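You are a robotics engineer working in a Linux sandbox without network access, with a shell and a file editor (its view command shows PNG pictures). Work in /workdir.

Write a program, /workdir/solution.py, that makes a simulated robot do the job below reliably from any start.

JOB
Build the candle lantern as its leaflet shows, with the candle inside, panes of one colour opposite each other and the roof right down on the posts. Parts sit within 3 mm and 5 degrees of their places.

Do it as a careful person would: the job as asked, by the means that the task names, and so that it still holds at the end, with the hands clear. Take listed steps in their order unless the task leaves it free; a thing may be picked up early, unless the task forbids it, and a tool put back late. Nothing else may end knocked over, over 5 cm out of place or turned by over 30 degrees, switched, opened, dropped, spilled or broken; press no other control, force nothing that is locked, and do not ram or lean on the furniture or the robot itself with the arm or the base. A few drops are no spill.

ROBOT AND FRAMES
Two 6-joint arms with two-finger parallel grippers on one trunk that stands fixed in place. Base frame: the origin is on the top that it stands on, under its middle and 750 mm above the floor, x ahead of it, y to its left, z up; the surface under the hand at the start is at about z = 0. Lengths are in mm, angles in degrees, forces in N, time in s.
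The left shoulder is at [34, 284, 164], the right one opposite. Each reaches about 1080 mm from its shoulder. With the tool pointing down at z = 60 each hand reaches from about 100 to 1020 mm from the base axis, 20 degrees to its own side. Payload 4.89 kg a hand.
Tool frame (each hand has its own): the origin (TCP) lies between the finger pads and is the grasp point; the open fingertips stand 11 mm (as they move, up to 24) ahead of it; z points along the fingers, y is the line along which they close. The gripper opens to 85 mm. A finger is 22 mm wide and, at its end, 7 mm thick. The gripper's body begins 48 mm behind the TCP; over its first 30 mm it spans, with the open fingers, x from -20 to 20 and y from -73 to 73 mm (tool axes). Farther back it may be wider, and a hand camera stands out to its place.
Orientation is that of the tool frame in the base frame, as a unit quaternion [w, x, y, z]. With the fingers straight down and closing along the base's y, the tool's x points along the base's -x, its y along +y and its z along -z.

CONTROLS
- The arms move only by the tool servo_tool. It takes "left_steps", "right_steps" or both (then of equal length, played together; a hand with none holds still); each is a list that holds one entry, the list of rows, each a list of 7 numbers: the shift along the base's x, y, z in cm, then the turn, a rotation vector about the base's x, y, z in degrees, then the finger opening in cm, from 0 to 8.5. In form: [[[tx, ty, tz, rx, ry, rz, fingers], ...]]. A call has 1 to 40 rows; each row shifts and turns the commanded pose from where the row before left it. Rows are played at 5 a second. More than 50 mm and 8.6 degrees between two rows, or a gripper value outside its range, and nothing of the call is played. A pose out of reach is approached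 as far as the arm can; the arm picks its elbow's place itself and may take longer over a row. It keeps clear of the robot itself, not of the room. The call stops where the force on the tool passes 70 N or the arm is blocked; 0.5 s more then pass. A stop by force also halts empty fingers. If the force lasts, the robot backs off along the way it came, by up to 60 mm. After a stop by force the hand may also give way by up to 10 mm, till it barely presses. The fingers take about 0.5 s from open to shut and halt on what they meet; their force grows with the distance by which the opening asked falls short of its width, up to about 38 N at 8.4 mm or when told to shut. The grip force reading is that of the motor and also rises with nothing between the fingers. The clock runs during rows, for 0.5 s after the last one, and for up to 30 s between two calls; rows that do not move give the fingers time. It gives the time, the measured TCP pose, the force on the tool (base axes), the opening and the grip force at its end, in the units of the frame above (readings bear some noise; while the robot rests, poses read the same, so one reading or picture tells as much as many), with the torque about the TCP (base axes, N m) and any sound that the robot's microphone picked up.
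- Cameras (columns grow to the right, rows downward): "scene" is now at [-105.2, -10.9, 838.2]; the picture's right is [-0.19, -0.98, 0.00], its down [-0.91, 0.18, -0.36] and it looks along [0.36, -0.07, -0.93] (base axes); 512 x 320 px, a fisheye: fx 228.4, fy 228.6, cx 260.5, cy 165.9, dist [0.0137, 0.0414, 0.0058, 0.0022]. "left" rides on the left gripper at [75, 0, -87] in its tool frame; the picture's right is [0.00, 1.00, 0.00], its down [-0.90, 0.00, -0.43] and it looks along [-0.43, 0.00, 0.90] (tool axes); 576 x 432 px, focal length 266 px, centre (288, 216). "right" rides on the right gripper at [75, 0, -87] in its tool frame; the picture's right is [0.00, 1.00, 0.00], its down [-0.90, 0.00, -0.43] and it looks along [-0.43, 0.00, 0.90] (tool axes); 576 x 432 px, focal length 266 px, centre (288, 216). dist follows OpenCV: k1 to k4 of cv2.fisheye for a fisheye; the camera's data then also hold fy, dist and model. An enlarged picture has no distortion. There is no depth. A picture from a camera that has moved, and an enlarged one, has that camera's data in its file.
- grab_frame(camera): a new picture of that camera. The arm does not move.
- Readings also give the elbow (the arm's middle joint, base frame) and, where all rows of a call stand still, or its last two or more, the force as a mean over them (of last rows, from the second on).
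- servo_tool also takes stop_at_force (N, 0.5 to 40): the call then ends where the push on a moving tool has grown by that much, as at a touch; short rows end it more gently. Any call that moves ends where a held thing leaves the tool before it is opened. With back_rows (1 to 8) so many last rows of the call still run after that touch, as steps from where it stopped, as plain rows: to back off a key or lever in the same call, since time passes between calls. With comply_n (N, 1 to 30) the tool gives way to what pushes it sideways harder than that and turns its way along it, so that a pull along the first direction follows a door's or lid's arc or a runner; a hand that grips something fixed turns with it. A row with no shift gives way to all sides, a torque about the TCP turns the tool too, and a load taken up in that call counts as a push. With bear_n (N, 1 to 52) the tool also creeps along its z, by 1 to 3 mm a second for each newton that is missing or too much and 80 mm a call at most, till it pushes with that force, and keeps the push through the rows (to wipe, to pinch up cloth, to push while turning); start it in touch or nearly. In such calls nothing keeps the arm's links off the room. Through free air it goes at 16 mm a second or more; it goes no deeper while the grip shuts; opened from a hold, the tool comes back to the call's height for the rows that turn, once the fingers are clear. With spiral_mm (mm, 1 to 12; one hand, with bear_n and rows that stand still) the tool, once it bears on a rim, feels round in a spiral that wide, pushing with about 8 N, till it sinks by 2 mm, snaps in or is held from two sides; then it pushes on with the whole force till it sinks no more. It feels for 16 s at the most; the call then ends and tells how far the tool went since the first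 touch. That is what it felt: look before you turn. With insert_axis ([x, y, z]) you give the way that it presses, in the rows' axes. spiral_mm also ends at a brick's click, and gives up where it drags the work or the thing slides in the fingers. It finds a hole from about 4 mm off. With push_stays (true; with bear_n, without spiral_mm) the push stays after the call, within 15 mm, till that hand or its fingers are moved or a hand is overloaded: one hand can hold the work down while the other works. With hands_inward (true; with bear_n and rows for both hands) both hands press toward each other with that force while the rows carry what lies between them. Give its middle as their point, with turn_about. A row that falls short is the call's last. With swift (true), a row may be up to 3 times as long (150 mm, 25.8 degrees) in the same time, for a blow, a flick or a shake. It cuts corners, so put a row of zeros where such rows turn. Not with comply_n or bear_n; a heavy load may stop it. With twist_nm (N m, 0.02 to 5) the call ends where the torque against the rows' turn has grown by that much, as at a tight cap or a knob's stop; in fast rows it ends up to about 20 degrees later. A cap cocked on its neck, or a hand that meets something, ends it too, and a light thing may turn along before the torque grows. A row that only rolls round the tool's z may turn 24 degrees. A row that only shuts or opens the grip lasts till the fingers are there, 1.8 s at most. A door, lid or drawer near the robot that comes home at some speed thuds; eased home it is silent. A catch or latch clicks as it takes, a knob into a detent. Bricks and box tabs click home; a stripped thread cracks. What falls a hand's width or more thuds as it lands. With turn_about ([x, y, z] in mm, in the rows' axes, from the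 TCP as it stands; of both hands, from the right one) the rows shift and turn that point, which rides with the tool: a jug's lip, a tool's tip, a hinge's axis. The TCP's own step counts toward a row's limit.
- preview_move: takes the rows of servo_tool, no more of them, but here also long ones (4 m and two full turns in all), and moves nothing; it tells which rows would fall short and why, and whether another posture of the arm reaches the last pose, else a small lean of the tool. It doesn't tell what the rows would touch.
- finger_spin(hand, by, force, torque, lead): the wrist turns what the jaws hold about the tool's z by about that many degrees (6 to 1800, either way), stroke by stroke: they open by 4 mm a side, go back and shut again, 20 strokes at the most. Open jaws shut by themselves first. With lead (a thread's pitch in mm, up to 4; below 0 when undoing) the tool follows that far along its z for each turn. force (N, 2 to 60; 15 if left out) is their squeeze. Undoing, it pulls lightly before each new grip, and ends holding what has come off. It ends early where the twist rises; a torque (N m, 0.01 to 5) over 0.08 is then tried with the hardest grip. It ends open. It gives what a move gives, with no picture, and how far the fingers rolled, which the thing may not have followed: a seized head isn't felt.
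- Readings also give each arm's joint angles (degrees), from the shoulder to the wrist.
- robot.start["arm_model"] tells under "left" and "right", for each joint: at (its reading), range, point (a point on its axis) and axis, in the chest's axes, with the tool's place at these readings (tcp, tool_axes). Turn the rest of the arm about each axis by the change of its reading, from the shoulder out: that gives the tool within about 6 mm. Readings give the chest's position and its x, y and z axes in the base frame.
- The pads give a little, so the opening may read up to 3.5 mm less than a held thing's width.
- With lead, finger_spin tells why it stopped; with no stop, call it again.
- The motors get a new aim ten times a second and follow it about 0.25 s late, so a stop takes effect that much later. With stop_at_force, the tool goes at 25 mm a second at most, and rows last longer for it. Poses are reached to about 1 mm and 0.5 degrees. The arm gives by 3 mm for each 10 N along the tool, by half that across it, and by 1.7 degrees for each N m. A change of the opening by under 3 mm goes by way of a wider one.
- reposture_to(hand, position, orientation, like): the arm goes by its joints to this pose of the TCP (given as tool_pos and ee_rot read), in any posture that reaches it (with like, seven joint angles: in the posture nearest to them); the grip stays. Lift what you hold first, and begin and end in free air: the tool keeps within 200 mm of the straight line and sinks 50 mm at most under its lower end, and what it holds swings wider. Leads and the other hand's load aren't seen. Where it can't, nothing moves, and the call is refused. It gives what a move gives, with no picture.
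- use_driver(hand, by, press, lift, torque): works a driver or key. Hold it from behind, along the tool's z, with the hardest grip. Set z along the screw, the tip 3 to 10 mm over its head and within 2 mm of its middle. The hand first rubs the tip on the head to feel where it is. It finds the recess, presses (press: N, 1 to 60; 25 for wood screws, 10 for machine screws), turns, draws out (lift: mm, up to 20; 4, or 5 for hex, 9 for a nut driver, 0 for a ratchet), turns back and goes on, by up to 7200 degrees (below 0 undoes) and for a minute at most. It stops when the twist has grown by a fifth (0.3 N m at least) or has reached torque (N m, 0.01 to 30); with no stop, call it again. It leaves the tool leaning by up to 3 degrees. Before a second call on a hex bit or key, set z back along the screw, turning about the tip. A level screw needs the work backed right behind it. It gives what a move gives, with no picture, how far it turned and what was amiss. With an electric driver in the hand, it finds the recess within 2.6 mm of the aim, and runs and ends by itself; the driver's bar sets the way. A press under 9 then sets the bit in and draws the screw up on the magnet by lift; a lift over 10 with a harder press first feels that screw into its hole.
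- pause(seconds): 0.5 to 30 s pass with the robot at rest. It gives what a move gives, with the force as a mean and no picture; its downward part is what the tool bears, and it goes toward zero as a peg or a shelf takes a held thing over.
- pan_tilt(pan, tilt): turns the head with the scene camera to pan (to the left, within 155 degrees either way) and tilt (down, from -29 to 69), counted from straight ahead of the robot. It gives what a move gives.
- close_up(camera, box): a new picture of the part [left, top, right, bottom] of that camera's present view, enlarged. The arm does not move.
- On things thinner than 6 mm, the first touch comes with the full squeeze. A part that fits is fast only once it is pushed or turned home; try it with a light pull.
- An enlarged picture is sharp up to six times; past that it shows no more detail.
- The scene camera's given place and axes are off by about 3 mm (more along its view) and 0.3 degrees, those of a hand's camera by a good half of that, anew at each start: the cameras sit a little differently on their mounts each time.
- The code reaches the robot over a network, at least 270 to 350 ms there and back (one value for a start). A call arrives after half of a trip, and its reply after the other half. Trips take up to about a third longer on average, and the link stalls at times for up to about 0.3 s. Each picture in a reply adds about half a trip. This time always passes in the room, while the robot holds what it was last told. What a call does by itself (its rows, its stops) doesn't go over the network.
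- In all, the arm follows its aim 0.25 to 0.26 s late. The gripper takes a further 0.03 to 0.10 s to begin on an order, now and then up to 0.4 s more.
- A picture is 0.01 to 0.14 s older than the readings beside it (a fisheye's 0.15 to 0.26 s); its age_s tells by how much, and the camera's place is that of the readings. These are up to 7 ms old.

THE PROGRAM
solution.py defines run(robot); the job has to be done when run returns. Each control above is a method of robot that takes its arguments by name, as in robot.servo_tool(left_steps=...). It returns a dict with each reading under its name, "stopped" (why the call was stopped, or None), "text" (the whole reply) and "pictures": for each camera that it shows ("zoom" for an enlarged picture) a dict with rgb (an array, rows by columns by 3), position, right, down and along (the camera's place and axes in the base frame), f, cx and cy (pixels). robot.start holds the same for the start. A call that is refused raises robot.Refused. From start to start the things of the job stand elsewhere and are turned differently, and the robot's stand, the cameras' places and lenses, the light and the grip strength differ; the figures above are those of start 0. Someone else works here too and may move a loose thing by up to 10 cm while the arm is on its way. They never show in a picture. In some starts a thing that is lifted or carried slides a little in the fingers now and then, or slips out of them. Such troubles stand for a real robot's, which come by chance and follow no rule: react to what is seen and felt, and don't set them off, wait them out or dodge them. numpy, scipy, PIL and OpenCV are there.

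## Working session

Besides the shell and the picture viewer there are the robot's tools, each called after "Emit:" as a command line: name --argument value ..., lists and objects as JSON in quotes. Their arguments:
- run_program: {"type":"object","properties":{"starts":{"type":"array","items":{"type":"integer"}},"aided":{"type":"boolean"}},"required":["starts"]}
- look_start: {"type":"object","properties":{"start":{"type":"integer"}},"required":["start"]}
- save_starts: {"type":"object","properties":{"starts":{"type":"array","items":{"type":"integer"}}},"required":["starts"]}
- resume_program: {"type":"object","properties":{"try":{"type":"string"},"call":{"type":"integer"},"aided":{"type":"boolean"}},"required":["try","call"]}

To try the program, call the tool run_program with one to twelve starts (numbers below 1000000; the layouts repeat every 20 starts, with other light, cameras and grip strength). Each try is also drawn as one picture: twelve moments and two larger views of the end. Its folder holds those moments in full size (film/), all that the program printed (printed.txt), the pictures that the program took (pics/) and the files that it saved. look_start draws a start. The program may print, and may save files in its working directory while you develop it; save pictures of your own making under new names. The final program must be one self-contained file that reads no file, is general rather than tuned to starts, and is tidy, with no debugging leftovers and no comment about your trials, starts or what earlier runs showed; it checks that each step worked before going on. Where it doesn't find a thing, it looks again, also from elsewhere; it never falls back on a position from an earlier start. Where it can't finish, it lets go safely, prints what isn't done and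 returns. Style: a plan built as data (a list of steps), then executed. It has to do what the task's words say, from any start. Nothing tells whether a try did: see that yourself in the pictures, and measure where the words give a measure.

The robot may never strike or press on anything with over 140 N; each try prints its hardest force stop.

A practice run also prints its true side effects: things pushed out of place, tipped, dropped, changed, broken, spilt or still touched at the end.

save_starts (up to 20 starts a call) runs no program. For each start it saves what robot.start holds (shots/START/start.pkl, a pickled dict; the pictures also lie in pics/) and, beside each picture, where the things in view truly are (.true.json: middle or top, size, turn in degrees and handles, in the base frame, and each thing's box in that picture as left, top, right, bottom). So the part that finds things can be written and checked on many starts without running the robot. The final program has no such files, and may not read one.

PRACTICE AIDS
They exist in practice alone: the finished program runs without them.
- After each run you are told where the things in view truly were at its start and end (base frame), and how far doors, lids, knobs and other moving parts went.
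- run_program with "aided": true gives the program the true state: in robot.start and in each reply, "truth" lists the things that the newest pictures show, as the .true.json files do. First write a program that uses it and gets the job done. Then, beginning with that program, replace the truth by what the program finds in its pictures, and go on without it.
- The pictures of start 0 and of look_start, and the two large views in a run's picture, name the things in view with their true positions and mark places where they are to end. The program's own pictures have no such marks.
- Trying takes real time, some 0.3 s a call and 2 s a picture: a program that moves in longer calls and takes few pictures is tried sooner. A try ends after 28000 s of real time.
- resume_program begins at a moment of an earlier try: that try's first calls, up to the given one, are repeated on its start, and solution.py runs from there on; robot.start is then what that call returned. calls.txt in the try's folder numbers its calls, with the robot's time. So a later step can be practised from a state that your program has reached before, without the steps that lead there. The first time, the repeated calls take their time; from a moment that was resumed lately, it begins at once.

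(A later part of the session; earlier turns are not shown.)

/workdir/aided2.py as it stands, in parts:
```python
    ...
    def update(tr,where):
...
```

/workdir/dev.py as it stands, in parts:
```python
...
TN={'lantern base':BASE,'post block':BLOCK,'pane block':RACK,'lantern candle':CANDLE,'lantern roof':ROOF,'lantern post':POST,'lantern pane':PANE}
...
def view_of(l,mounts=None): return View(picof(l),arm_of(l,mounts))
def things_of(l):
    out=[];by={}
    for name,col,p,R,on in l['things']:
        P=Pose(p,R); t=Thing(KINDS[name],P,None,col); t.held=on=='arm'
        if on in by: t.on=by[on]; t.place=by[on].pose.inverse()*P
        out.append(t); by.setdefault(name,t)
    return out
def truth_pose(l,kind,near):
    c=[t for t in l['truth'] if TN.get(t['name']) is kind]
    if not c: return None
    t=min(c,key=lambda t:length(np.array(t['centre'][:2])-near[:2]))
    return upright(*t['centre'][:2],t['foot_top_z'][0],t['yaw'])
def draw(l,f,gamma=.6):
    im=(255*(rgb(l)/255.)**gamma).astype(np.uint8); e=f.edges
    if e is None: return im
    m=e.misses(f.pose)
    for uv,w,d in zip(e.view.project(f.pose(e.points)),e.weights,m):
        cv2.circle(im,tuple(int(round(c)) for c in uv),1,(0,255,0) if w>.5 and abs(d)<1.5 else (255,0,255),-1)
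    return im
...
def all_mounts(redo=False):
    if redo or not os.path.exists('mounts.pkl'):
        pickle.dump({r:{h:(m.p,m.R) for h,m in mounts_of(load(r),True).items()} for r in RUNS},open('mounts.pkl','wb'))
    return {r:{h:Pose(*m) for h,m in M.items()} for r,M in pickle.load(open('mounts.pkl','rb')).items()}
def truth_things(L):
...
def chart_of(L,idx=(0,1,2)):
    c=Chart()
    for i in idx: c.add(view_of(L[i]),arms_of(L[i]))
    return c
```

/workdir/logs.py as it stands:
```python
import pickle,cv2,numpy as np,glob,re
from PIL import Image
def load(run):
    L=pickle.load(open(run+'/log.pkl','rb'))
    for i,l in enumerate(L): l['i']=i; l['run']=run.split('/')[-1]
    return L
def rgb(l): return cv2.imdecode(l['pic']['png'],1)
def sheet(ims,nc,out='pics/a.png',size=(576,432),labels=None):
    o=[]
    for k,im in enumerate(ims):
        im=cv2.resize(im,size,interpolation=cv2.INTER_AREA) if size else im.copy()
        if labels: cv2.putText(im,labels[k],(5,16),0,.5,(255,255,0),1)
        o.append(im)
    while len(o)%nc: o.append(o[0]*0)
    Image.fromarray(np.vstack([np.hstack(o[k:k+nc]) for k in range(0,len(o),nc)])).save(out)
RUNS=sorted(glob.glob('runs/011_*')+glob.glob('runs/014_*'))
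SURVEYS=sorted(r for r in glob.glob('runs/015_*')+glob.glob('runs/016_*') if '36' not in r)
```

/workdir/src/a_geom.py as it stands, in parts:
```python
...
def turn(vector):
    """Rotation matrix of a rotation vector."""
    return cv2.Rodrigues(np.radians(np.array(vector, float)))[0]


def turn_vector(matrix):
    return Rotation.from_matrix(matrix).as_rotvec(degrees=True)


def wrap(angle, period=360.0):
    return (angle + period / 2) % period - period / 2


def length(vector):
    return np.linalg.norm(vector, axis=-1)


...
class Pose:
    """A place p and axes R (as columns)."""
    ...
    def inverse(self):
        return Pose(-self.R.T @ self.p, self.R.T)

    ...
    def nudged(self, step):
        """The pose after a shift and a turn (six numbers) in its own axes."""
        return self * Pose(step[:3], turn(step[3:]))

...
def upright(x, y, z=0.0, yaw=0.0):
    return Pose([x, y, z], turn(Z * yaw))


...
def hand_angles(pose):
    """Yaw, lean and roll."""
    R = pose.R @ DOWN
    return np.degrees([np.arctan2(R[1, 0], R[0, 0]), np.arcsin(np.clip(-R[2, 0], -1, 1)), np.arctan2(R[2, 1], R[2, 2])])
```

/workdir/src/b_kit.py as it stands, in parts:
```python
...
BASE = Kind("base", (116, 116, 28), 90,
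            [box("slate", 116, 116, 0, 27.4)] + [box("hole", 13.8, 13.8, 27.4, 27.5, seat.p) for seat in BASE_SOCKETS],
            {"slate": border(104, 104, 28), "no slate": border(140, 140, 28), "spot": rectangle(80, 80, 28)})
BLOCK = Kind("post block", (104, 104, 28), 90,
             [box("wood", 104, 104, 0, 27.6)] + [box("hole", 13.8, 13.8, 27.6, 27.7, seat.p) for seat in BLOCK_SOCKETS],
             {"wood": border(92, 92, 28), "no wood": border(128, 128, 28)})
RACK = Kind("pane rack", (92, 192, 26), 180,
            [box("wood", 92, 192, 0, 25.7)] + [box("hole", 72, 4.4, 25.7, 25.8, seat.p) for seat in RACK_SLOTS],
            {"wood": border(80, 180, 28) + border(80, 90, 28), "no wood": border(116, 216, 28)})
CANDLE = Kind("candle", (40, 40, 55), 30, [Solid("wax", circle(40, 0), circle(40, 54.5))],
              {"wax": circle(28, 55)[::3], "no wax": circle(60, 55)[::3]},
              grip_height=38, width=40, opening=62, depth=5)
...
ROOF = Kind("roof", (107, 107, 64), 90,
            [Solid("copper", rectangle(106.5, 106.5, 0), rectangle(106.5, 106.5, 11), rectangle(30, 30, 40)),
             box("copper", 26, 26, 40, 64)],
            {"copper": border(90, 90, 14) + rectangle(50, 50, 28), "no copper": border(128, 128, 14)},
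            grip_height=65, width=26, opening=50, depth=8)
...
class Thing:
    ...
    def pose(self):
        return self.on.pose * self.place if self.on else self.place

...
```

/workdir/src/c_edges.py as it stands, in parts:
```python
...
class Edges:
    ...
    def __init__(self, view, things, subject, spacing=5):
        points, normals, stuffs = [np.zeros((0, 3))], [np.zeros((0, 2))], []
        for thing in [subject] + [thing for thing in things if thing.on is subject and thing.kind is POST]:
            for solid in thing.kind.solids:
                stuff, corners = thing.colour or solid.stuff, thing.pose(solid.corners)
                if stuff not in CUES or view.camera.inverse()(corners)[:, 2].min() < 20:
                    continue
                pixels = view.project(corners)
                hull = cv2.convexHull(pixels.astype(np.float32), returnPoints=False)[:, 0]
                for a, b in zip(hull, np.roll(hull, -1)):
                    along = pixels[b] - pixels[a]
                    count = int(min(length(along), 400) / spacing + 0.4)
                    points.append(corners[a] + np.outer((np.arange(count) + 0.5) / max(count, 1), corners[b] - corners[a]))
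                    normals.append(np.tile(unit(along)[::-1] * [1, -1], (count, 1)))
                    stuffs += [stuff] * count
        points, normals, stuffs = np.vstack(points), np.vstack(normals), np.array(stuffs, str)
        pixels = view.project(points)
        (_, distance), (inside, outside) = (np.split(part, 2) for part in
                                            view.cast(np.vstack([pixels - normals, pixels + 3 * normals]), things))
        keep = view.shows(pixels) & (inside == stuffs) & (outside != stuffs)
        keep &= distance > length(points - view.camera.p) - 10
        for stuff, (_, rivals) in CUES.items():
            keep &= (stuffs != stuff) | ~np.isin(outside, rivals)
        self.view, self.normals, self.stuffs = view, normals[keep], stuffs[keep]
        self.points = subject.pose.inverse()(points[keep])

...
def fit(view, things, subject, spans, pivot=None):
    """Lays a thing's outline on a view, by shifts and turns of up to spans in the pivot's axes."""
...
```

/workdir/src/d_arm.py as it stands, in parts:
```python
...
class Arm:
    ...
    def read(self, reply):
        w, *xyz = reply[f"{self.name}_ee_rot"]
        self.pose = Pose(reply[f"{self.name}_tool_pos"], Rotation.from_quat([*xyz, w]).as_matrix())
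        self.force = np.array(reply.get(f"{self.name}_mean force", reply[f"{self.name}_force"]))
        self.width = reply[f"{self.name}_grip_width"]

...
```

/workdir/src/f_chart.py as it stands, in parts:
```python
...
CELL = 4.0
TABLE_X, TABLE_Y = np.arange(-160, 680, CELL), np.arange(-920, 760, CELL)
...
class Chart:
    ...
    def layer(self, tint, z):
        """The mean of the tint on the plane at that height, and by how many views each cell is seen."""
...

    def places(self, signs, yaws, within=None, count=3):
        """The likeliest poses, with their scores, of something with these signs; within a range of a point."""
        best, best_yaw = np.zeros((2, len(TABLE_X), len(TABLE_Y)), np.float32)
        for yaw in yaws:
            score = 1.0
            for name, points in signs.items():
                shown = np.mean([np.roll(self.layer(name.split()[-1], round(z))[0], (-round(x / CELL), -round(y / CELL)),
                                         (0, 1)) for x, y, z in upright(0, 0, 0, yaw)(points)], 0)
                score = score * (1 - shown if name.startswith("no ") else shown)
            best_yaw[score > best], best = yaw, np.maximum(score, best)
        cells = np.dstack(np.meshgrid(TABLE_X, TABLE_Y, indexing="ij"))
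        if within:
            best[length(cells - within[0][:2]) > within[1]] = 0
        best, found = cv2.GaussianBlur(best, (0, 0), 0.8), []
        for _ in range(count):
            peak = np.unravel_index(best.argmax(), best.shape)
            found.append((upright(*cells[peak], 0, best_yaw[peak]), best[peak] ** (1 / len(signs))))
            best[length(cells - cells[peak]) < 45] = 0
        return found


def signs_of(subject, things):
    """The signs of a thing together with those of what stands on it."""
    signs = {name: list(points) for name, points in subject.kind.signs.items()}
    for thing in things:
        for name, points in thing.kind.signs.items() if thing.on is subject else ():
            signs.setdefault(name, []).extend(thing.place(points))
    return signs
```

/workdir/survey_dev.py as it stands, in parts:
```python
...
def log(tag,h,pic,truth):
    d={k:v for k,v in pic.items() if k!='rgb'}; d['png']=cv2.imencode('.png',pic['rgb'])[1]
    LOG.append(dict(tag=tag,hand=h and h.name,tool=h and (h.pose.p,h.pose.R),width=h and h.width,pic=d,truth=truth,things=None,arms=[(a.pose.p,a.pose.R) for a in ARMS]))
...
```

View /workdir/pics/a.png

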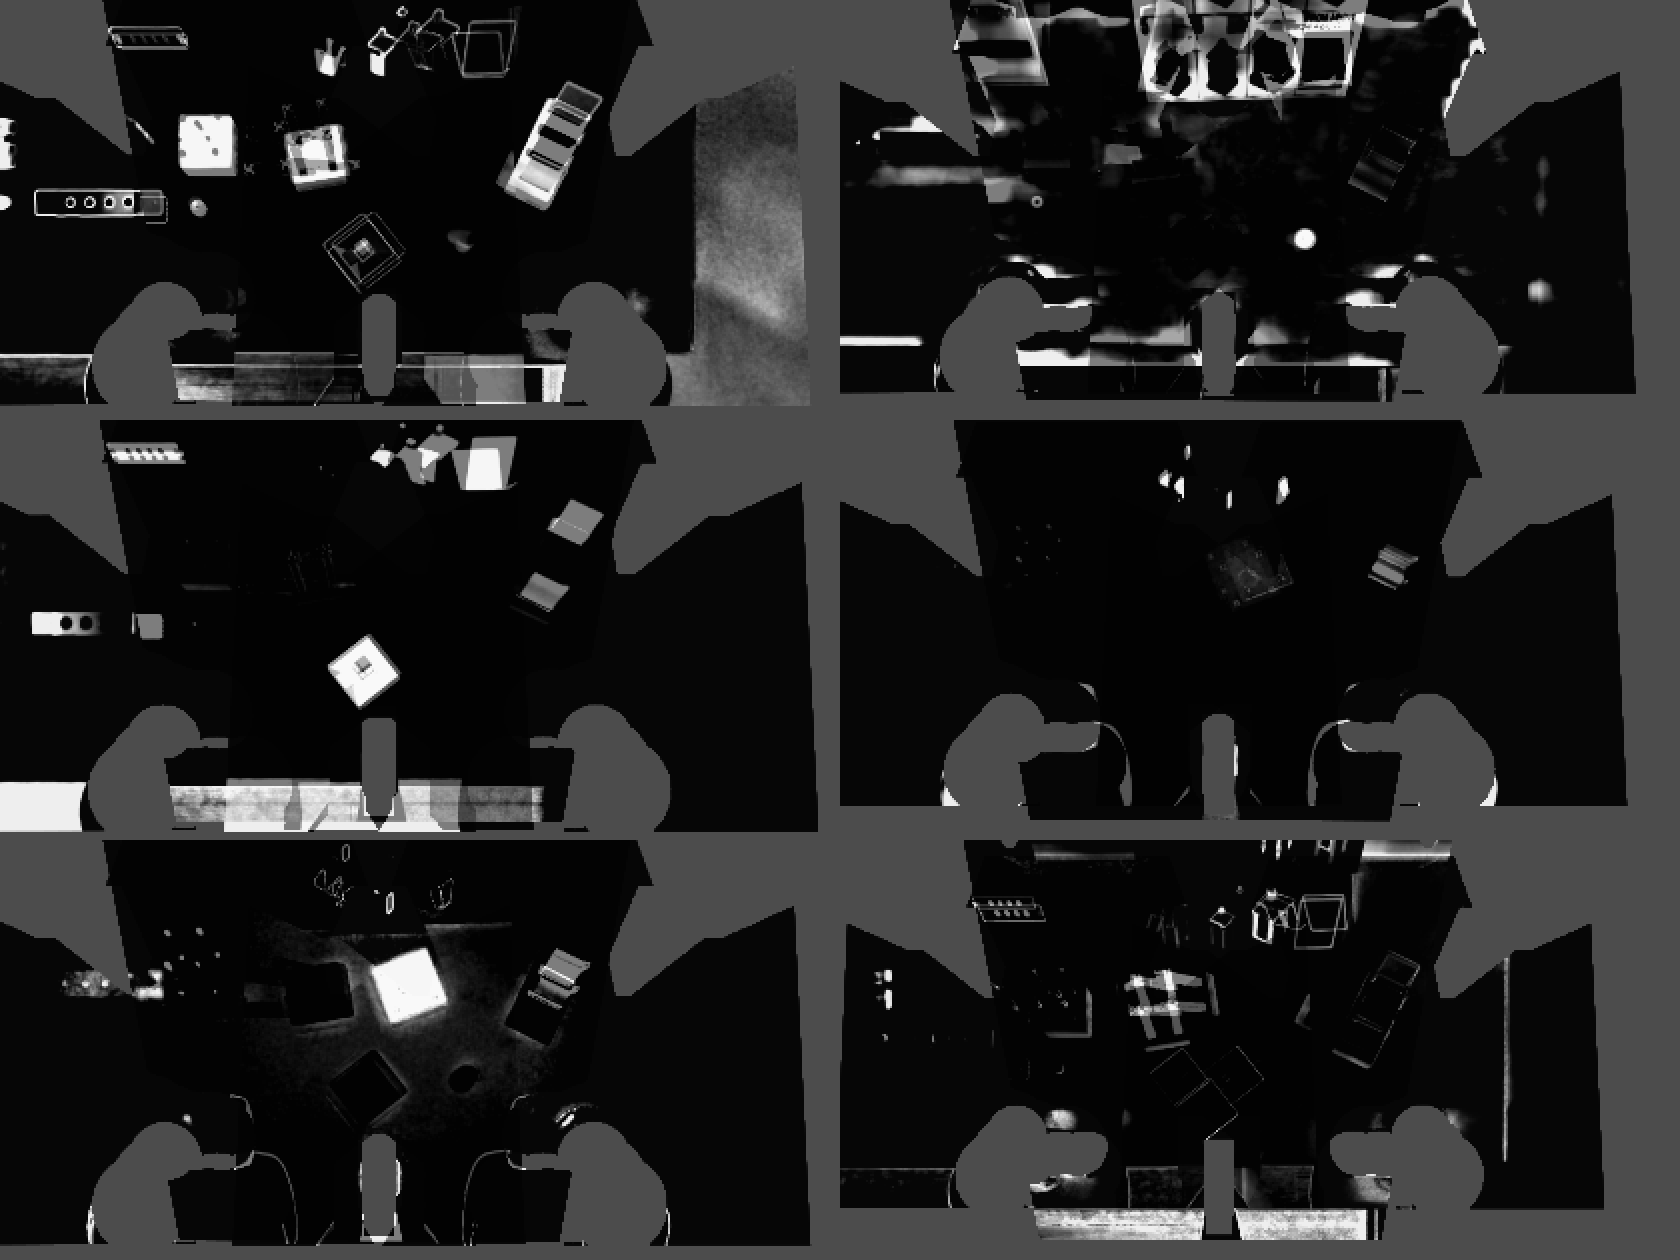

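```bash
cd /workdir; python3 - <<'EOF'
s=open('/workdir/src/f_chart.py').read()
a=s.index('    def places('); b=s.index('def signs_of')
s=s[:a]+'''    def places(self, signs, yaws, within=None, count=3):
        """The likeliest poses, with their scores, of something with these signs; within a range of a point."""
        logs = {}
        for name, points in signs.items():
            for z in {round(point[2]) for point in points}:
                shown = self.layer(name.split()[-1], z)[0]
                logs[name, z] = np.log(0.1 + 0.9 * (1 - shown if name.startswith("no ") else shown))
        best, best_yaw = np.zeros((2, len(TABLE_X), len(TABLE_Y)), np.float32)
        for yaw in yaws:
            score = np.exp(sum(np.roll(logs[name, round(z)], (-round(x / CELL), -round(y / CELL)), (0, 1)) / len(points)
                               for name, points in signs.items() for x, y, z in upright(0, 0, 0, yaw)(points)) / len(signs))
            best_yaw[score > best], best = yaw, np.maximum(score, best)
        cells = np.dstack(np.meshgrid(TABLE_X, TABLE_Y, indexing="ij"))
        best[(cells[..., 0] < -30) | (cells[..., 0] > 600)] = 0
        if within:
            best[length(cells - within[0][:2]) > within[1]] = 0
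        best, found = cv2.GaussianBlur(best, (0, 0), 0.6), []
        for _ in range(count):
            peak = np.unravel_index(best.argmax(), best.shape)
            found.append((upright(*cells[peak], 0, best_yaw[peak]), best[peak]))
            best[length(cells - cells[peak]) < 45] = 0
        return found


'''+s[b:]
open('/workdir/src/f_chart.py','w').write(s)
EOF
cat > t12.py <<'EOF'
exec(open('dev.py').read())
for r in SURVEYS:
    L=load(r); T=truth_things(L); t0=time.time(); c=chart_of(L); out=[]
    for t in T[:5]:
        P=c.places(signs_of(t,T),range(0,t.kind.symmetry,6) if t.kind is not CANDLE else [0],count=2); true=t.place; res=[]
        own=[t]+[u for u in T if u.on is t]
        for p,s in P:
            t.place=p; F=[fit(v,own,t,[12,12,0,0,0,0 if t.kind is CANDLE else 14]) for v,_,_ in c.views]
            f=max(F,key=lambda f:f.support*min(1,len(f.edges.points)/40) if f.edges else 0); res.append((s,f))
        t.place=true; f=res[0][1]
        e=length(f.pose.p-t.pose.p); dy=wrap(f.pose.yaw-t.pose.yaw,t.kind.symmetry)*(t.kind is not CANDLE)
        out.append(f"{t.kind.name[-4:]} {e:2.0f}/{dy:2.0f} {res[0][0]:.2f} {f.support:.2f};{res[1][0]:.2f} {res[1][1].support:.2f}")
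    print(r[-2:],'|'.join(out),f'{time.time()-t0:.1f}')
EOF
python3 t12.py
cat > t14.py <<'EOF'
exec(open('dev.py').read())
import matplotlib; matplotlib.use('Agg'); import matplotlib.pyplot as plt
fig,ax=plt.subplots(5,4,figsize=(19,11)); ax=ax.ravel()
for a,r in zip(ax,SURVEYS+['runs/014_start16']):
    L=load(r)
    if '014' in r: L=L[2:]; [l.update(arms=[L[0]['tool'],L[1]['tool']]) for l in L[:2]]
    c=chart_of(L,(0,1)); rows=(TABLE_X>100)&(TABLE_X<400)
    for n in ('warm','bright'):
        v,cnt=c.layer(n,0); a.plot(TABLE_Y,np.nanmedian(np.where(cnt>.5,v,np.nan)[rows],0))
    a.set_title(r[-2:]); a.set_xlim(-920,-300); a.set_ylim(-1.2,.5); a.grid()
plt.tight_layout(); plt.savefig('pics/a.png',dpi=80)
EOF
python3 t14.py 2>&1 | tail -1
```

```text
20 base  3/ 0 0.85 1.00;0.51 0.44|lock  2/ 0 0.86 0.83;0.52 0.50|rack  3/-0 0.83 1.00;0.63 0.26|ndle  4/ 0 0.93 1.00;0.76 0.00|roof  2/ 1 0.95 1.00;0.74 0.38 2.2
22 base  4/-0 0.88 1.00;0.52 0.38|lock  2/-0 0.86 0.88;0.53 0.00|rack  1/ 0 0.75 0.98;0.65 0.70|ndle  4/-0 0.95 1.00;0.78 0.00|roof  2/-0 0.96 1.00;0.74 0.41 2.3
23 base  1/-0 0.86 1.00;0.51 0.44|lock  4/-0 0.85 0.85;0.52 0.56|rack  4/ 0 0.89 1.00;0.65 0.48|ndle  3/ 0 0.95 0.96;0.79 0.00|roof  3/-0 0.97 1.00;0.66 0.37 2.0
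24 base  2/-0 0.93 1.00;0.54 0.50|lock  3/ 0 0.87 0.89;0.54 0.00|rack  3/-1 0.76 1.00;0.64 0.61|ndle  0/-0 0.94 0.00;0.79 0.00|roof  1/-0 0.97 1.00;0.61 0.42 2.0
25 base  7/-0 0.87 1.00;0.53 0.44|lock  2/ 0 0.85 0.78;0.51 0.46|rack  8/ 0 0.83 1.00;0.65 0.79|ndle  6/-0 0.93 0.94;0.81 0.00|roof  3/-1 0.97 1.00;0.74 0.31 2.1
26 base  0/ 0 0.89 1.00;0.52 0.38|lock  5/ 0 0.82 0.91;0.53 0.48|rack  5/ 0 0.81 0.97;0.69 0.79|ndle  3/ 0 0.94 0.00;0.79 0.00|roof  3/ 0 0.96 1.00;0.74 0.45 2.0
27 base  1/ 0 0.91 1.00;0.51 0.38|lock  6/-0 0.84 0.90;0.51 0.47|rack  3/-0 0.83 0.98;0.69 0.66|ndle  2/-0 0.93 0.95;0.85 0.00|roof  2/ 0 0.95 1.00;0.74 0.48 2.1
28 base  3/ 0 0.87 1.00;0.53 0.50|lock  3/ 0 0.86 0.77;0.51 0.51|rack  3/-0 0.88 0.90;0.64 0.35|ndle  7/ 0 0.92 0.80;0.79 0.26|roof  3/-0 0.98 1.00;0.69 0.38 2.4
29 base  8/-0 0.88 1.00;0.51 0.31|lock  4/-1 0.81 0.86;0.54 0.49|rack  7/-1 0.78 0.98;0.68 0.74|ndle  3/ 0 0.93 0.00;0.77 0.00|roof  3/ 0 0.95 1.00;0.67 0.28 2.5
30 base  4/ 0 0.87 1.00;0.51 0.56|lock  3/ 1 0.85 0.88;0.50 0.00|rack  5/ 0 0.82 0.98;0.66 0.25|ndle  5/-0 0.94 1.00;0.80 0.00|roof  3/-0 0.96 1.00;0.64 0.42 1.9
31 base  5/-0 0.89 1.00;0.52 0.38|lock  1/-0 0.86 0.83;0.52 0.42|rack  6/ 0 0.83 1.00;0.64 0.31|ndle  5/ 0 0.95 0.74;0.81 0.00|roof  2/ 0 0.96 1.00;0.68 0.37 2.3
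41 base  3/ 0 0.90 0.95;0.51 0.62|lock  3/ 0 0.86 0.87;0.52 0.00|rack  2/-0 0.92 0.87;0.64 0.57|ndle  4/-0 0.86 1.00;0.84 0.16|roof  4/-0 0.96 1.00;0.69 0.36 2.2
32 base  2/-1 0.87 1.00;0.54 0.50|lock  3/ 1 0.83 0.84;0.51 0.44|rack  0/ 0 0.80 1.00;0.64 0.28|ndle  1/ 0 0.95 1.00;0.83 0.00|roof  2/-1 0.94 1.00;0.75 0.39 2.0
33 base  3/-0 0.88 1.00;0.54 0.00|lock  3/-0 0.86 0.87;0.53 0.47|rack  2/-1 0.80 0.98;0.69 0.57|ndle  1/ 0 0.94 0.00;0.75 0.00|roof  0/ 0 0.94 1.00;0.63 0.45 1.9
34 base  5/-0 0.87 1.00;0.54 0.00|lock  7/-1 0.84 0.88;0.53 0.49|rack  6/-0 0.83 0.98;0.68 0.57|ndle  1/-0 0.94 0.00;0.78 0.00|roof  2/ 0 0.95 1.00;0.74 0.34 2.4
35 base  6/-1 0.83 1.00;0.52 0.38|lock  4/-1 0.81 0.89;0.53 0.62|rack  5/ 0 0.78 0.98;0.69 0.57|ndle  2/ 0 0.92 0.00;0.77 0.00|roof  4/ 0 0.94 1.00;0.76 0.44 2.1
37 base  4/ 0 0.90 1.00;0.53 0.44|lock  5/-1 0.82 0.92;0.49 0.23|rack  3/ 0 0.85 1.00;0.70 0.47|ndle  1/-0 0.92 0.00;0.78 0.20|roof  4/-0 0.95 1.00;0.69 0.44 2.1
38 base  2/ 0 0.91 1.00;0.55 0.50|lock  4/-0 0.85 0.88;0.54 0.42|rack  4/ 0 0.87 1.00;0.69 0.46|ndle  1/-0 0.96 0.00;0.80 0.00|roof  2/ 0 0.98 1.00;0.64 0.24 2.1
39 base  1/ 0 0.88 1.00;0.54 0.00|lock  2/-0 0.85 0.92;0.53 0.39|rack  1/-1 0.87 1.00;0.68 0.83|ndle  1/-0 0.95 0.00;0.77 0.00|roof  3/-1 0.96 1.00;0.63 0.56 2.0
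ModuleNotFoundError: No module named 'matplotlib'
```

View /workdir/pics/a.png

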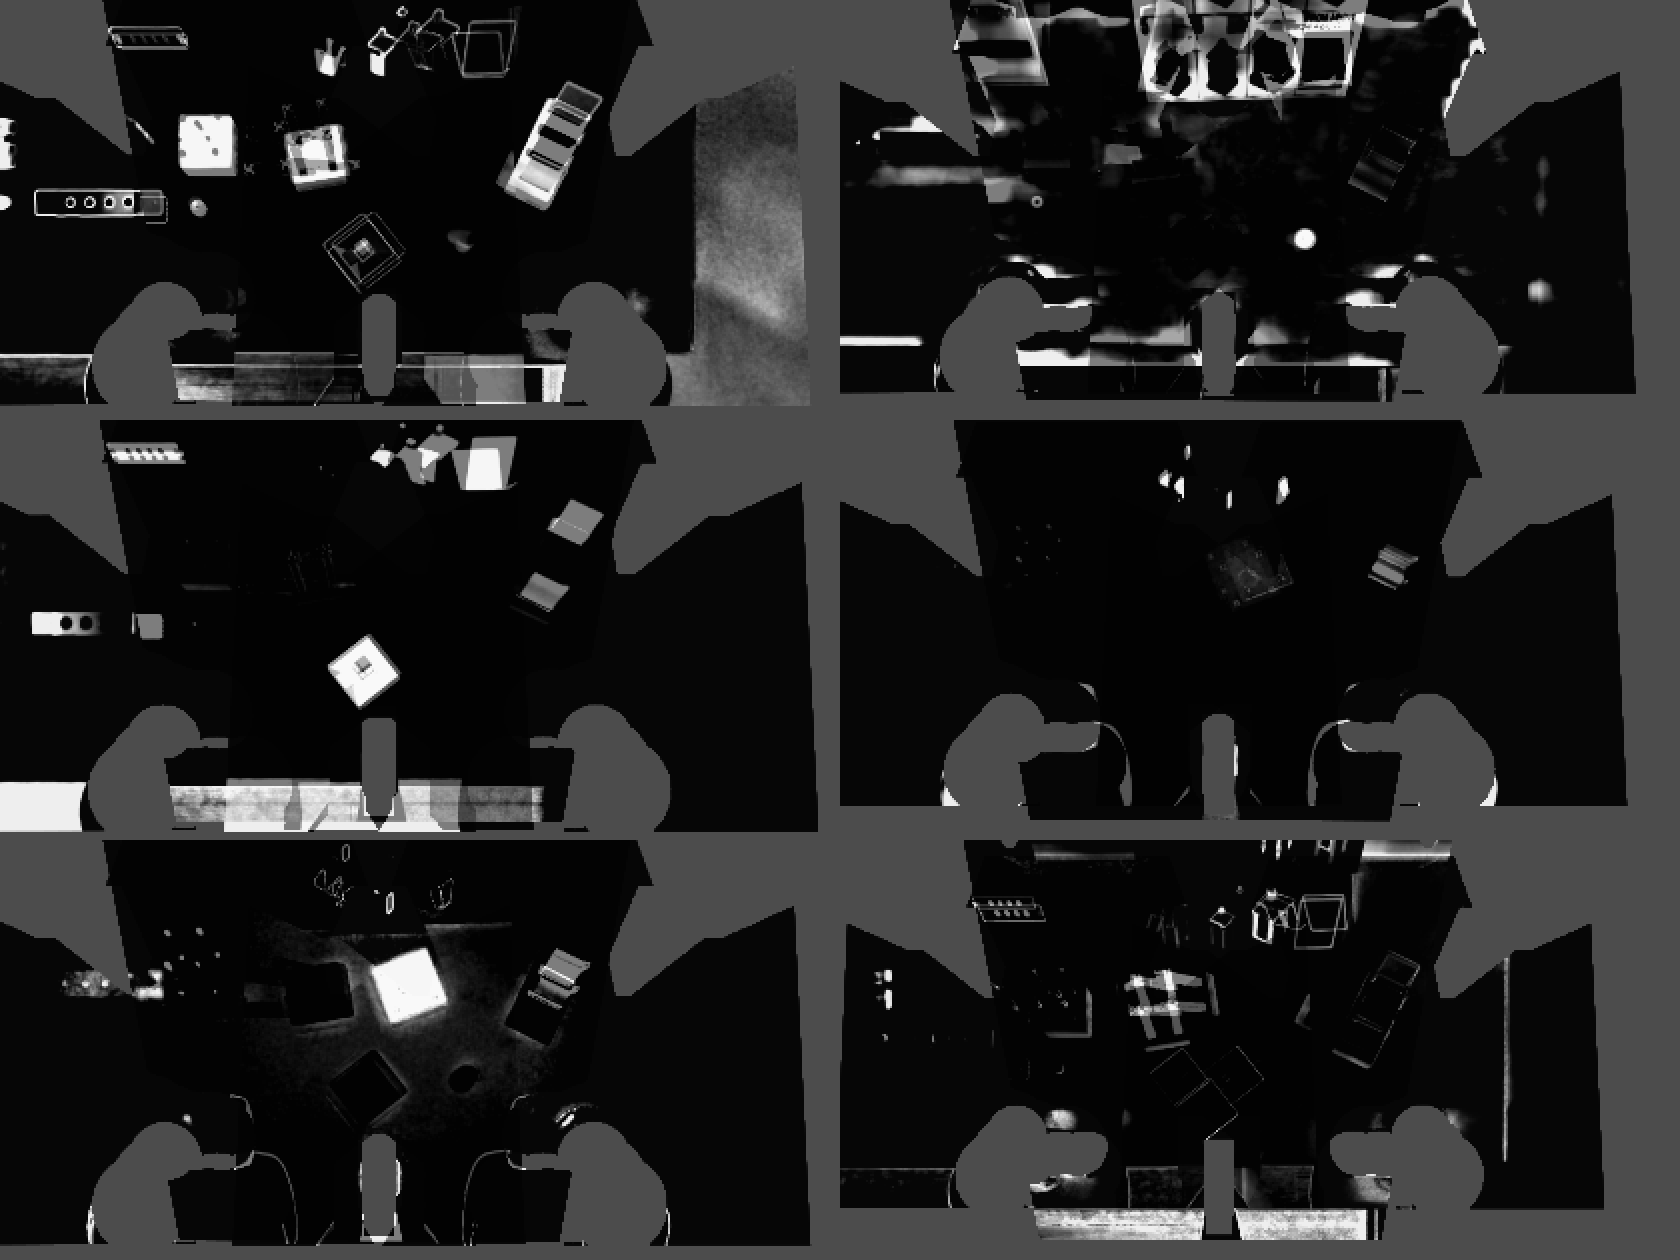

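```bash
cd /workdir; python3 - <<'EOF'
s=open('/workdir/src/c_edges.py').read()
s=s.replace("count = int(min(length(along), 400) / spacing + 0.4)","count = int(min(length(along), 400) / spacing + 0.75)")
open('/workdir/src/c_edges.py','w').write(s)
EOF
cat > t14.py <<'EOF'
exec(open('dev.py').read())
ims=[]
for r in SURVEYS+['runs/014_start16']:
    L=load(r)
    if '014' in r: L=L[2:]; [l.update(arms=[L[0]['tool'],L[1]['tool']]) for l in L[:2]]
    c=chart_of(L,(0,1)); rows=(TABLE_X>100)&(TABLE_X<400); im=np.full((200,400,3),255,np.uint8)
    for y in range(-900,-300,100): cv2.line(im,(int((y+920)*400/620),0),(int((y+920)*400/620),200),(200,200,200))
    cv2.line(im,(0,60),(400,60),(200,200,200))
    for n,col in (('warm',(255,0,0)),('bright',(0,0,0))):
        v,cnt=c.layer(n,0); p=np.nan_to_num(np.nanmedian(np.where(cnt>.5,v,np.nan)[rows],0))
        cv2.polylines(im,[np.column_stack([(TABLE_Y+920)*400/620,60-p*100]).astype(np.int32)],False,col)
    ims.append(im)
sheet(ims,4,size=None,labels=[r[-2:] for r in SURVEYS]+['16'])
EOF
python3 t14.py 2>/dev/null
```

```text
(no output)
```

View /workdir/pics/a.png

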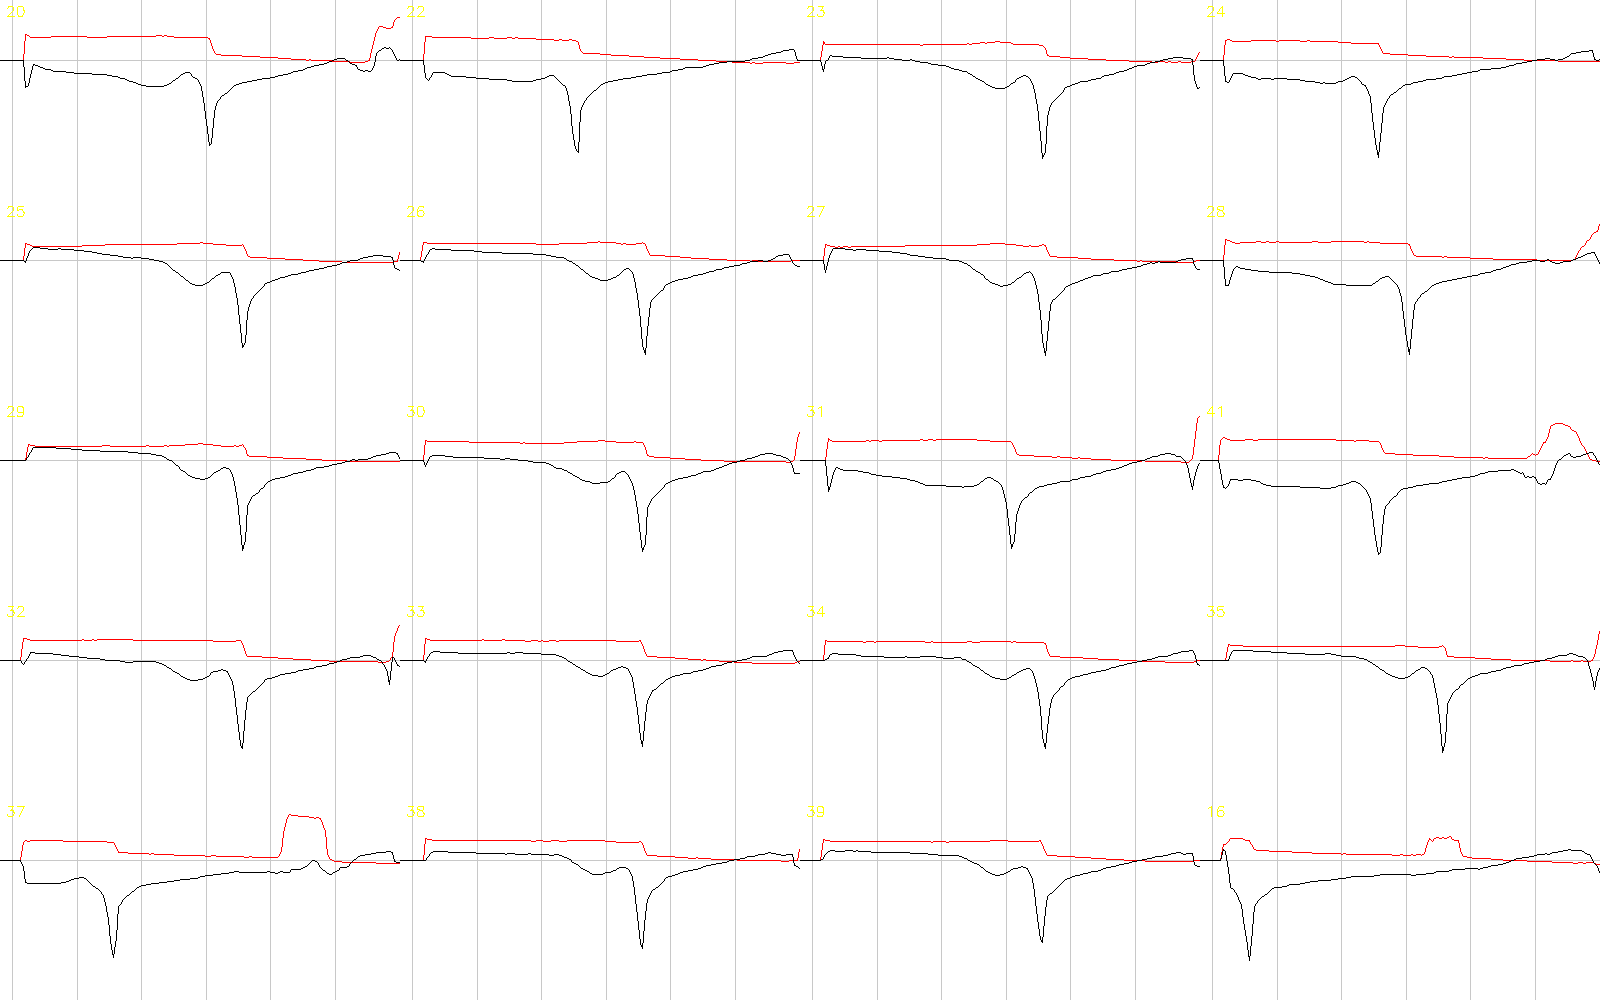

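```bash
cd /workdir; cat > t15.py <<'EOF'
exec(open('dev.py').read())
import sys
MM=all_mounts(); rng=np.random.default_rng(0); S={}; bad=[]
for r in RUNS:
    L=load(r); M=MM[r]
    for l in L:
        tag=l['tag'].split()
        if tag[0] not in sys.argv[1:] or len(tag)<2: continue
        T=things_of(l); v=view_of(l,M)
        kind={'candle':CANDLE,'post':BLOCK,'pane':RACK,'roof':ROOF}[tag[1]] if tag[0]=='hover' else BASE
        t=[t for t in T if t.kind is kind][0]; tr=truth_pose(l,kind,t.pose.p) or t.pose
        p0=t.place; k=1 if tag[0]=='hover' else .4
        t.place=p0.nudged(np.r_[rng.uniform(-8,8,2),0,0,0,rng.uniform(-5,5)]*k)
        f=fit(v,T,t,np.array([10,10,0,0,0,0 if kind is CANDLE else 7])*k)
        e=(f.pose.p-tr.p)@v.tool.R; dy=wrap(f.pose.yaw-tr.yaw,kind.symmetry)*(kind is not CANDLE); n=len(f.edges.points) if f.edges else 0
        S.setdefault(l['tag'],[]).append((e[0],e[1],dy,f.support,n))
        if length(e)>1.3 or f.support<.65: bad.append((draw(l,f),f"{r[-7:]} {l['i']} {l['tag']} {np.round(e[:2],1)} {dy:.1f} {f.support:.2f} {n}"))
np.set_printoptions(precision=2,suppress=True,linewidth=200)
for k,v in S.items(): v=np.array(v); print(k.ljust(15),len(v),'mean',v.mean(0),'sd',v.std(0)[:3],'max',abs(v).max(0)[:3],'min',v.min(0)[3:])
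for b in bad: print(b[1])
if bad: sheet([b[0] for b in bad[:12]],4,size=(480,360),labels=[b[1] for b in bad[:12]])
EOF
python3 t15.py hover after
```

```text
hover candle    10 mean [-0.03  0.2   0.    1.   57.3 ] sd [0.23 0.41 0.  ] max [0.48 1.   0.  ] min [ 0.96 48.  ]
after candle    10 mean [ 0.23  0.24 -0.03  1.   66.4 ] sd [0.35 0.45 0.26] max [0.95 0.94 0.36] min [ 1. 64.]
hover post      40 mean [ -0.19   0.02   0.07   0.87 332.43] sd [0.41 0.33 0.27] max [0.86 0.86 0.54] min [  0.72 242.  ]
after post      40 mean [  0.     0.01  -0.     0.83 199.95] sd [0.39 0.3  0.31] max [0.69 0.77 0.59] min [  0.75 114.  ]
hover pane      38 mean [ -0.07  -0.11  -0.02   0.93 296.16] sd [0.55 0.39 0.31] max [0.97 0.75 0.69] min [  0.8 206. ]
after pane      38 mean [  0.04  -0.03  -0.01   0.81 233.37] sd [0.36 0.37 0.23] max [0.97 0.82 0.54] min [  0.65 154.  ]
hover roof      10 mean [ -0.13  -0.09  -0.02   0.99 133.6 ] sd [0.48 0.34 0.33] max [1.11 0.8  0.75] min [  0.93 128.  ]
after roof      10 mean [ 0.13 -0.34 -0.49  0.59 12.7 ] sd [1.22 1.14 0.92] max [2.9  3.16 1.95] min [0. 0.]
start11 114 after roof [-2.9 -1.4] -1.9 0.00 0
start10 84 after roof [ 1.2 -3.2] -1.3 0.00 0
start16 80 after roof [-0.2 -0. ] 1.2 0.00 0
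_start4 17 after candle [0.9 0.9] -0.3 1.00 68
_start7 84 after roof [1.9 1.4] -2.0 0.38 21
```

View /workdir/pics/a.png

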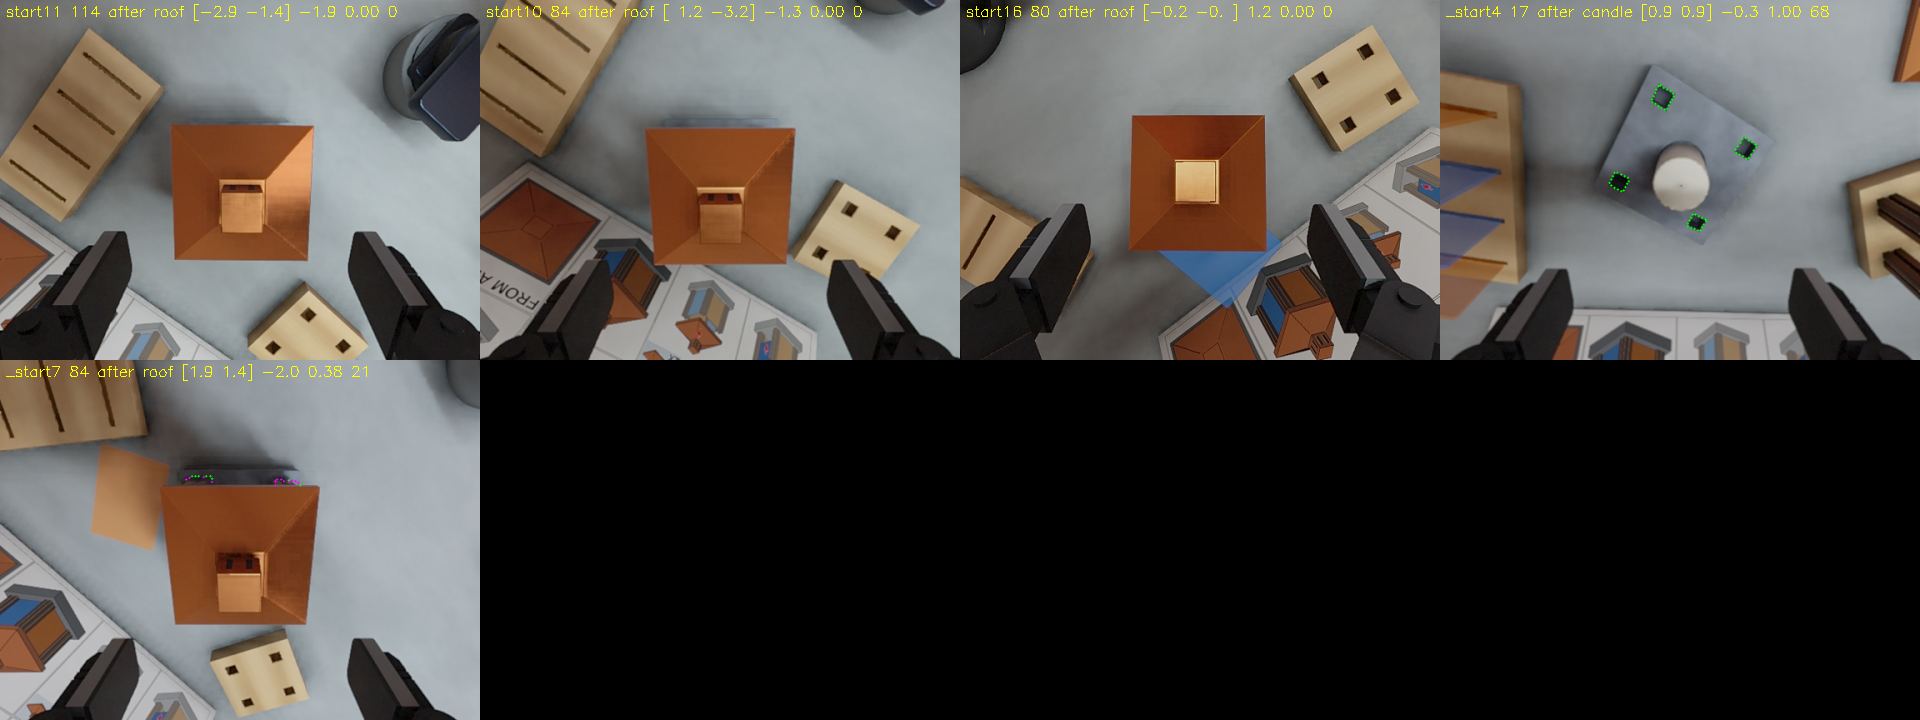

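```bash
cd /workdir; python3 t15.py carried above target | grep -v "roof \[" | head -40; cat > t16.py <<'EOF'
exec(open('dev.py').read())
import sys
MM=all_mounts(); S={}; bad=[]
for r in RUNS:
    L=load(r); M=MM[r]
    for l in L:
        tag=l['tag'].split()
        if tag[0] not in ('carried','above') or len(tag)<2 or tag[1] not in sys.argv[1:]: continue
        T=things_of(l); v=view_of(l,M); t=[t for t in T if t.held][0]
        c=[u for u in l['truth'] if TN.get(u['name']) is t.kind]
        if not c: continue
        u=min(c,key=lambda u:length(u['centre']-t.middle))
        # centre across the fingers
        loc=v.tool.inverse()*t.pose; loc.p[1]=0; t.place=v.tool*loc
        pivot=Pose(v.tool.p,turn(Z*hand_angles(v.tool)[0]))
        f=fit(v,T,t,[3,0,16,0,1.5,0],pivot); 
        mid=f.pose(Z*t.kind.size[2]/2); d=(mid-t.middle)@pivot.R; e=(mid-u['centre'])@pivot.R; n=len(f.edges.points) if f.edges else 0
        ry=turn_vector(f.pose.R@t.pose.R.T)@pivot.R[:,1]
        S.setdefault(l['tag'],[]).append((e[0],e[2],ry,f.support,n))
        if abs(e[0])>1.1 or abs(e[2])>2 or f.support<.5: bad.append((draw(l,f),f"{r[-7:]} {l['i']} {l['tag']} {np.round(e[::2],1)} {ry:.1f} {f.support:.2f} {n}"))
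np.set_printoptions(precision=2,suppress=True,linewidth=200)
for k,v in S.items(): v=np.array(v); print(k.ljust(15),len(v),'mean',v.mean(0),'sd',v.std(0)[:3],'max',abs(v).max(0)[:3],'min',v.min(0)[3:])
print(len(bad))
if bad: sheet([b[0] for b in bad[::max(1,len(bad)//8)][:8]],4,size=(480,360),labels=[b[1] for b in bad[::max(1,len(bad)//8)][:8]],out='pics/b.png')
EOF
python3 t16.py candle roof post pane
```

```text
carried candle  10 mean [ 0.09  0.24 -0.    1.   49.6 ] sd [0.46 0.4  0.29] max [0.86 1.01 0.44] min [ 0.98 16.  ]
above candle    10 mean [ 0.13 -0.02 -0.07  0.91 75.  ] sd [0.48 0.24 0.33] max [0.94 0.51 0.51] min [ 0.78 64.  ]
target candle   10 mean [ 0.12 -0.04 -0.04  0.99 51.5 ] sd [0.47 0.26 0.31] max [0.95 0.45 0.44] min [ 0.93 40.  ]
carried post    40 mean [ 0.31 -0.14 -0.08  0.95 84.12] sd [0.35 0.44 0.33] max [1.18 1.33 0.64] min [ 0.79 36.  ]
above post      40 mean [  0.06   0.09  -0.13   0.89 118.22] sd [0.47 0.37 0.4 ] max [1.12 1.07 0.86] min [ 0.69 38.  ]
target post     40 mean [  0.03   0.05  -0.12   0.92 122.45] sd [0.49 0.32 0.35] max [1.2  0.86 0.85] min [ 0.79 27.  ]
carried pane    38 mean [  0.16   0.1    0.04   0.82 199.71] sd [0.84 0.35 0.27] max [4.81 0.91 0.57] min [  0.59 150.  ]
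above pane      38 mean [  0.07  -0.04  -0.02   0.82 206.74] sd [0.33 0.34 0.26] max [0.71 0.79 0.49] min [  0.62 157.  ]
target pane     38 mean [  0.23  -0.05   0.01   0.79 147.45] sd [1.17 0.32 0.27] max [5.08 0.73 0.56] min [  0.62 117.  ]
carried roof    10 mean [ 0.35 -1.26 -0.05  0.55 22.8 ] sd [1.09 1.69 0.49] max [2.75 4.9  1.1 ] min [0. 0.]
above roof      10 mean [-0.76  0.8  -0.2   0.54 21.  ] sd [1.32 1.15 0.85] max [3.02 3.79 1.65] min [0. 0.]
target roof     10 mean [-0.17 -0.13  0.1   0.53 19.8 ] sd [1.35 1.51 0.73] max [2.95 3.32 1.69] min [0. 0.]
start11 26 carried post [-0.2 -1.3] -0.5 1.00 44
start16 63 above pane [-0.2 -0.4] 0.5 0.62 208
start21 54 target pane [ 4.9 -0.1] 0.1 0.62 160
_start5 73 carried pane [ 4.8 -0.4] 0.2 0.59 212
_start6 75 target pane [ 5.1 -0.1] 0.6 0.65 153
carried candle  10 mean [  0.39  -1.87  -0.42   0.56 121.7 ] sd [1.34 2.93 2.77] max [2.69 8.57 6.31] min [  0.41 108.  ]
above candle    10 mean [  0.7    5.24   1.98   0.53 126.4 ] sd [2.14 7.12 2.38] max [ 4.63 15.03  5.52] min [  0.33 109.  ]
carried post    40 mean [ 0.6   0.45  0.13  0.83 63.8 ] sd [0.82 1.08 0.39] max [3.39 2.87 1.25] min [ 0.48 50.  ]
above post      40 mean [ 0.38  0.47  0.15  0.82 56.4 ] sd [0.84 1.4  0.84] max [2.28 5.19 4.01] min [ 0.52 35.  ]
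carried pane    38 mean [ -0.24   0.27  -0.64   0.77 114.11] sd [2.08 4.74 1.99] max [ 6.82 16.65  7.36] min [ 0.39 74.  ]
above pane      38 mean [ -0.2    0.61  -0.36   0.76 113.97] sd [1.92 4.53 2.11] max [ 5.7  14.93  6.08] min [ 0.35 74.  ]
carried roof    10 mean [  0.64  -0.32  -1.18   0.9  134.3 ] sd [0.37 0.53 0.99] max [1.32 0.82 2.15] min [  0.83 124.  ]
above roof      10 mean [  0.48  -0.27  -1.21   0.92 134.2 ] sd [0.34 0.59 0.97] max [0.98 1.47 2.06] min [  0.85 124.  ]
79
```

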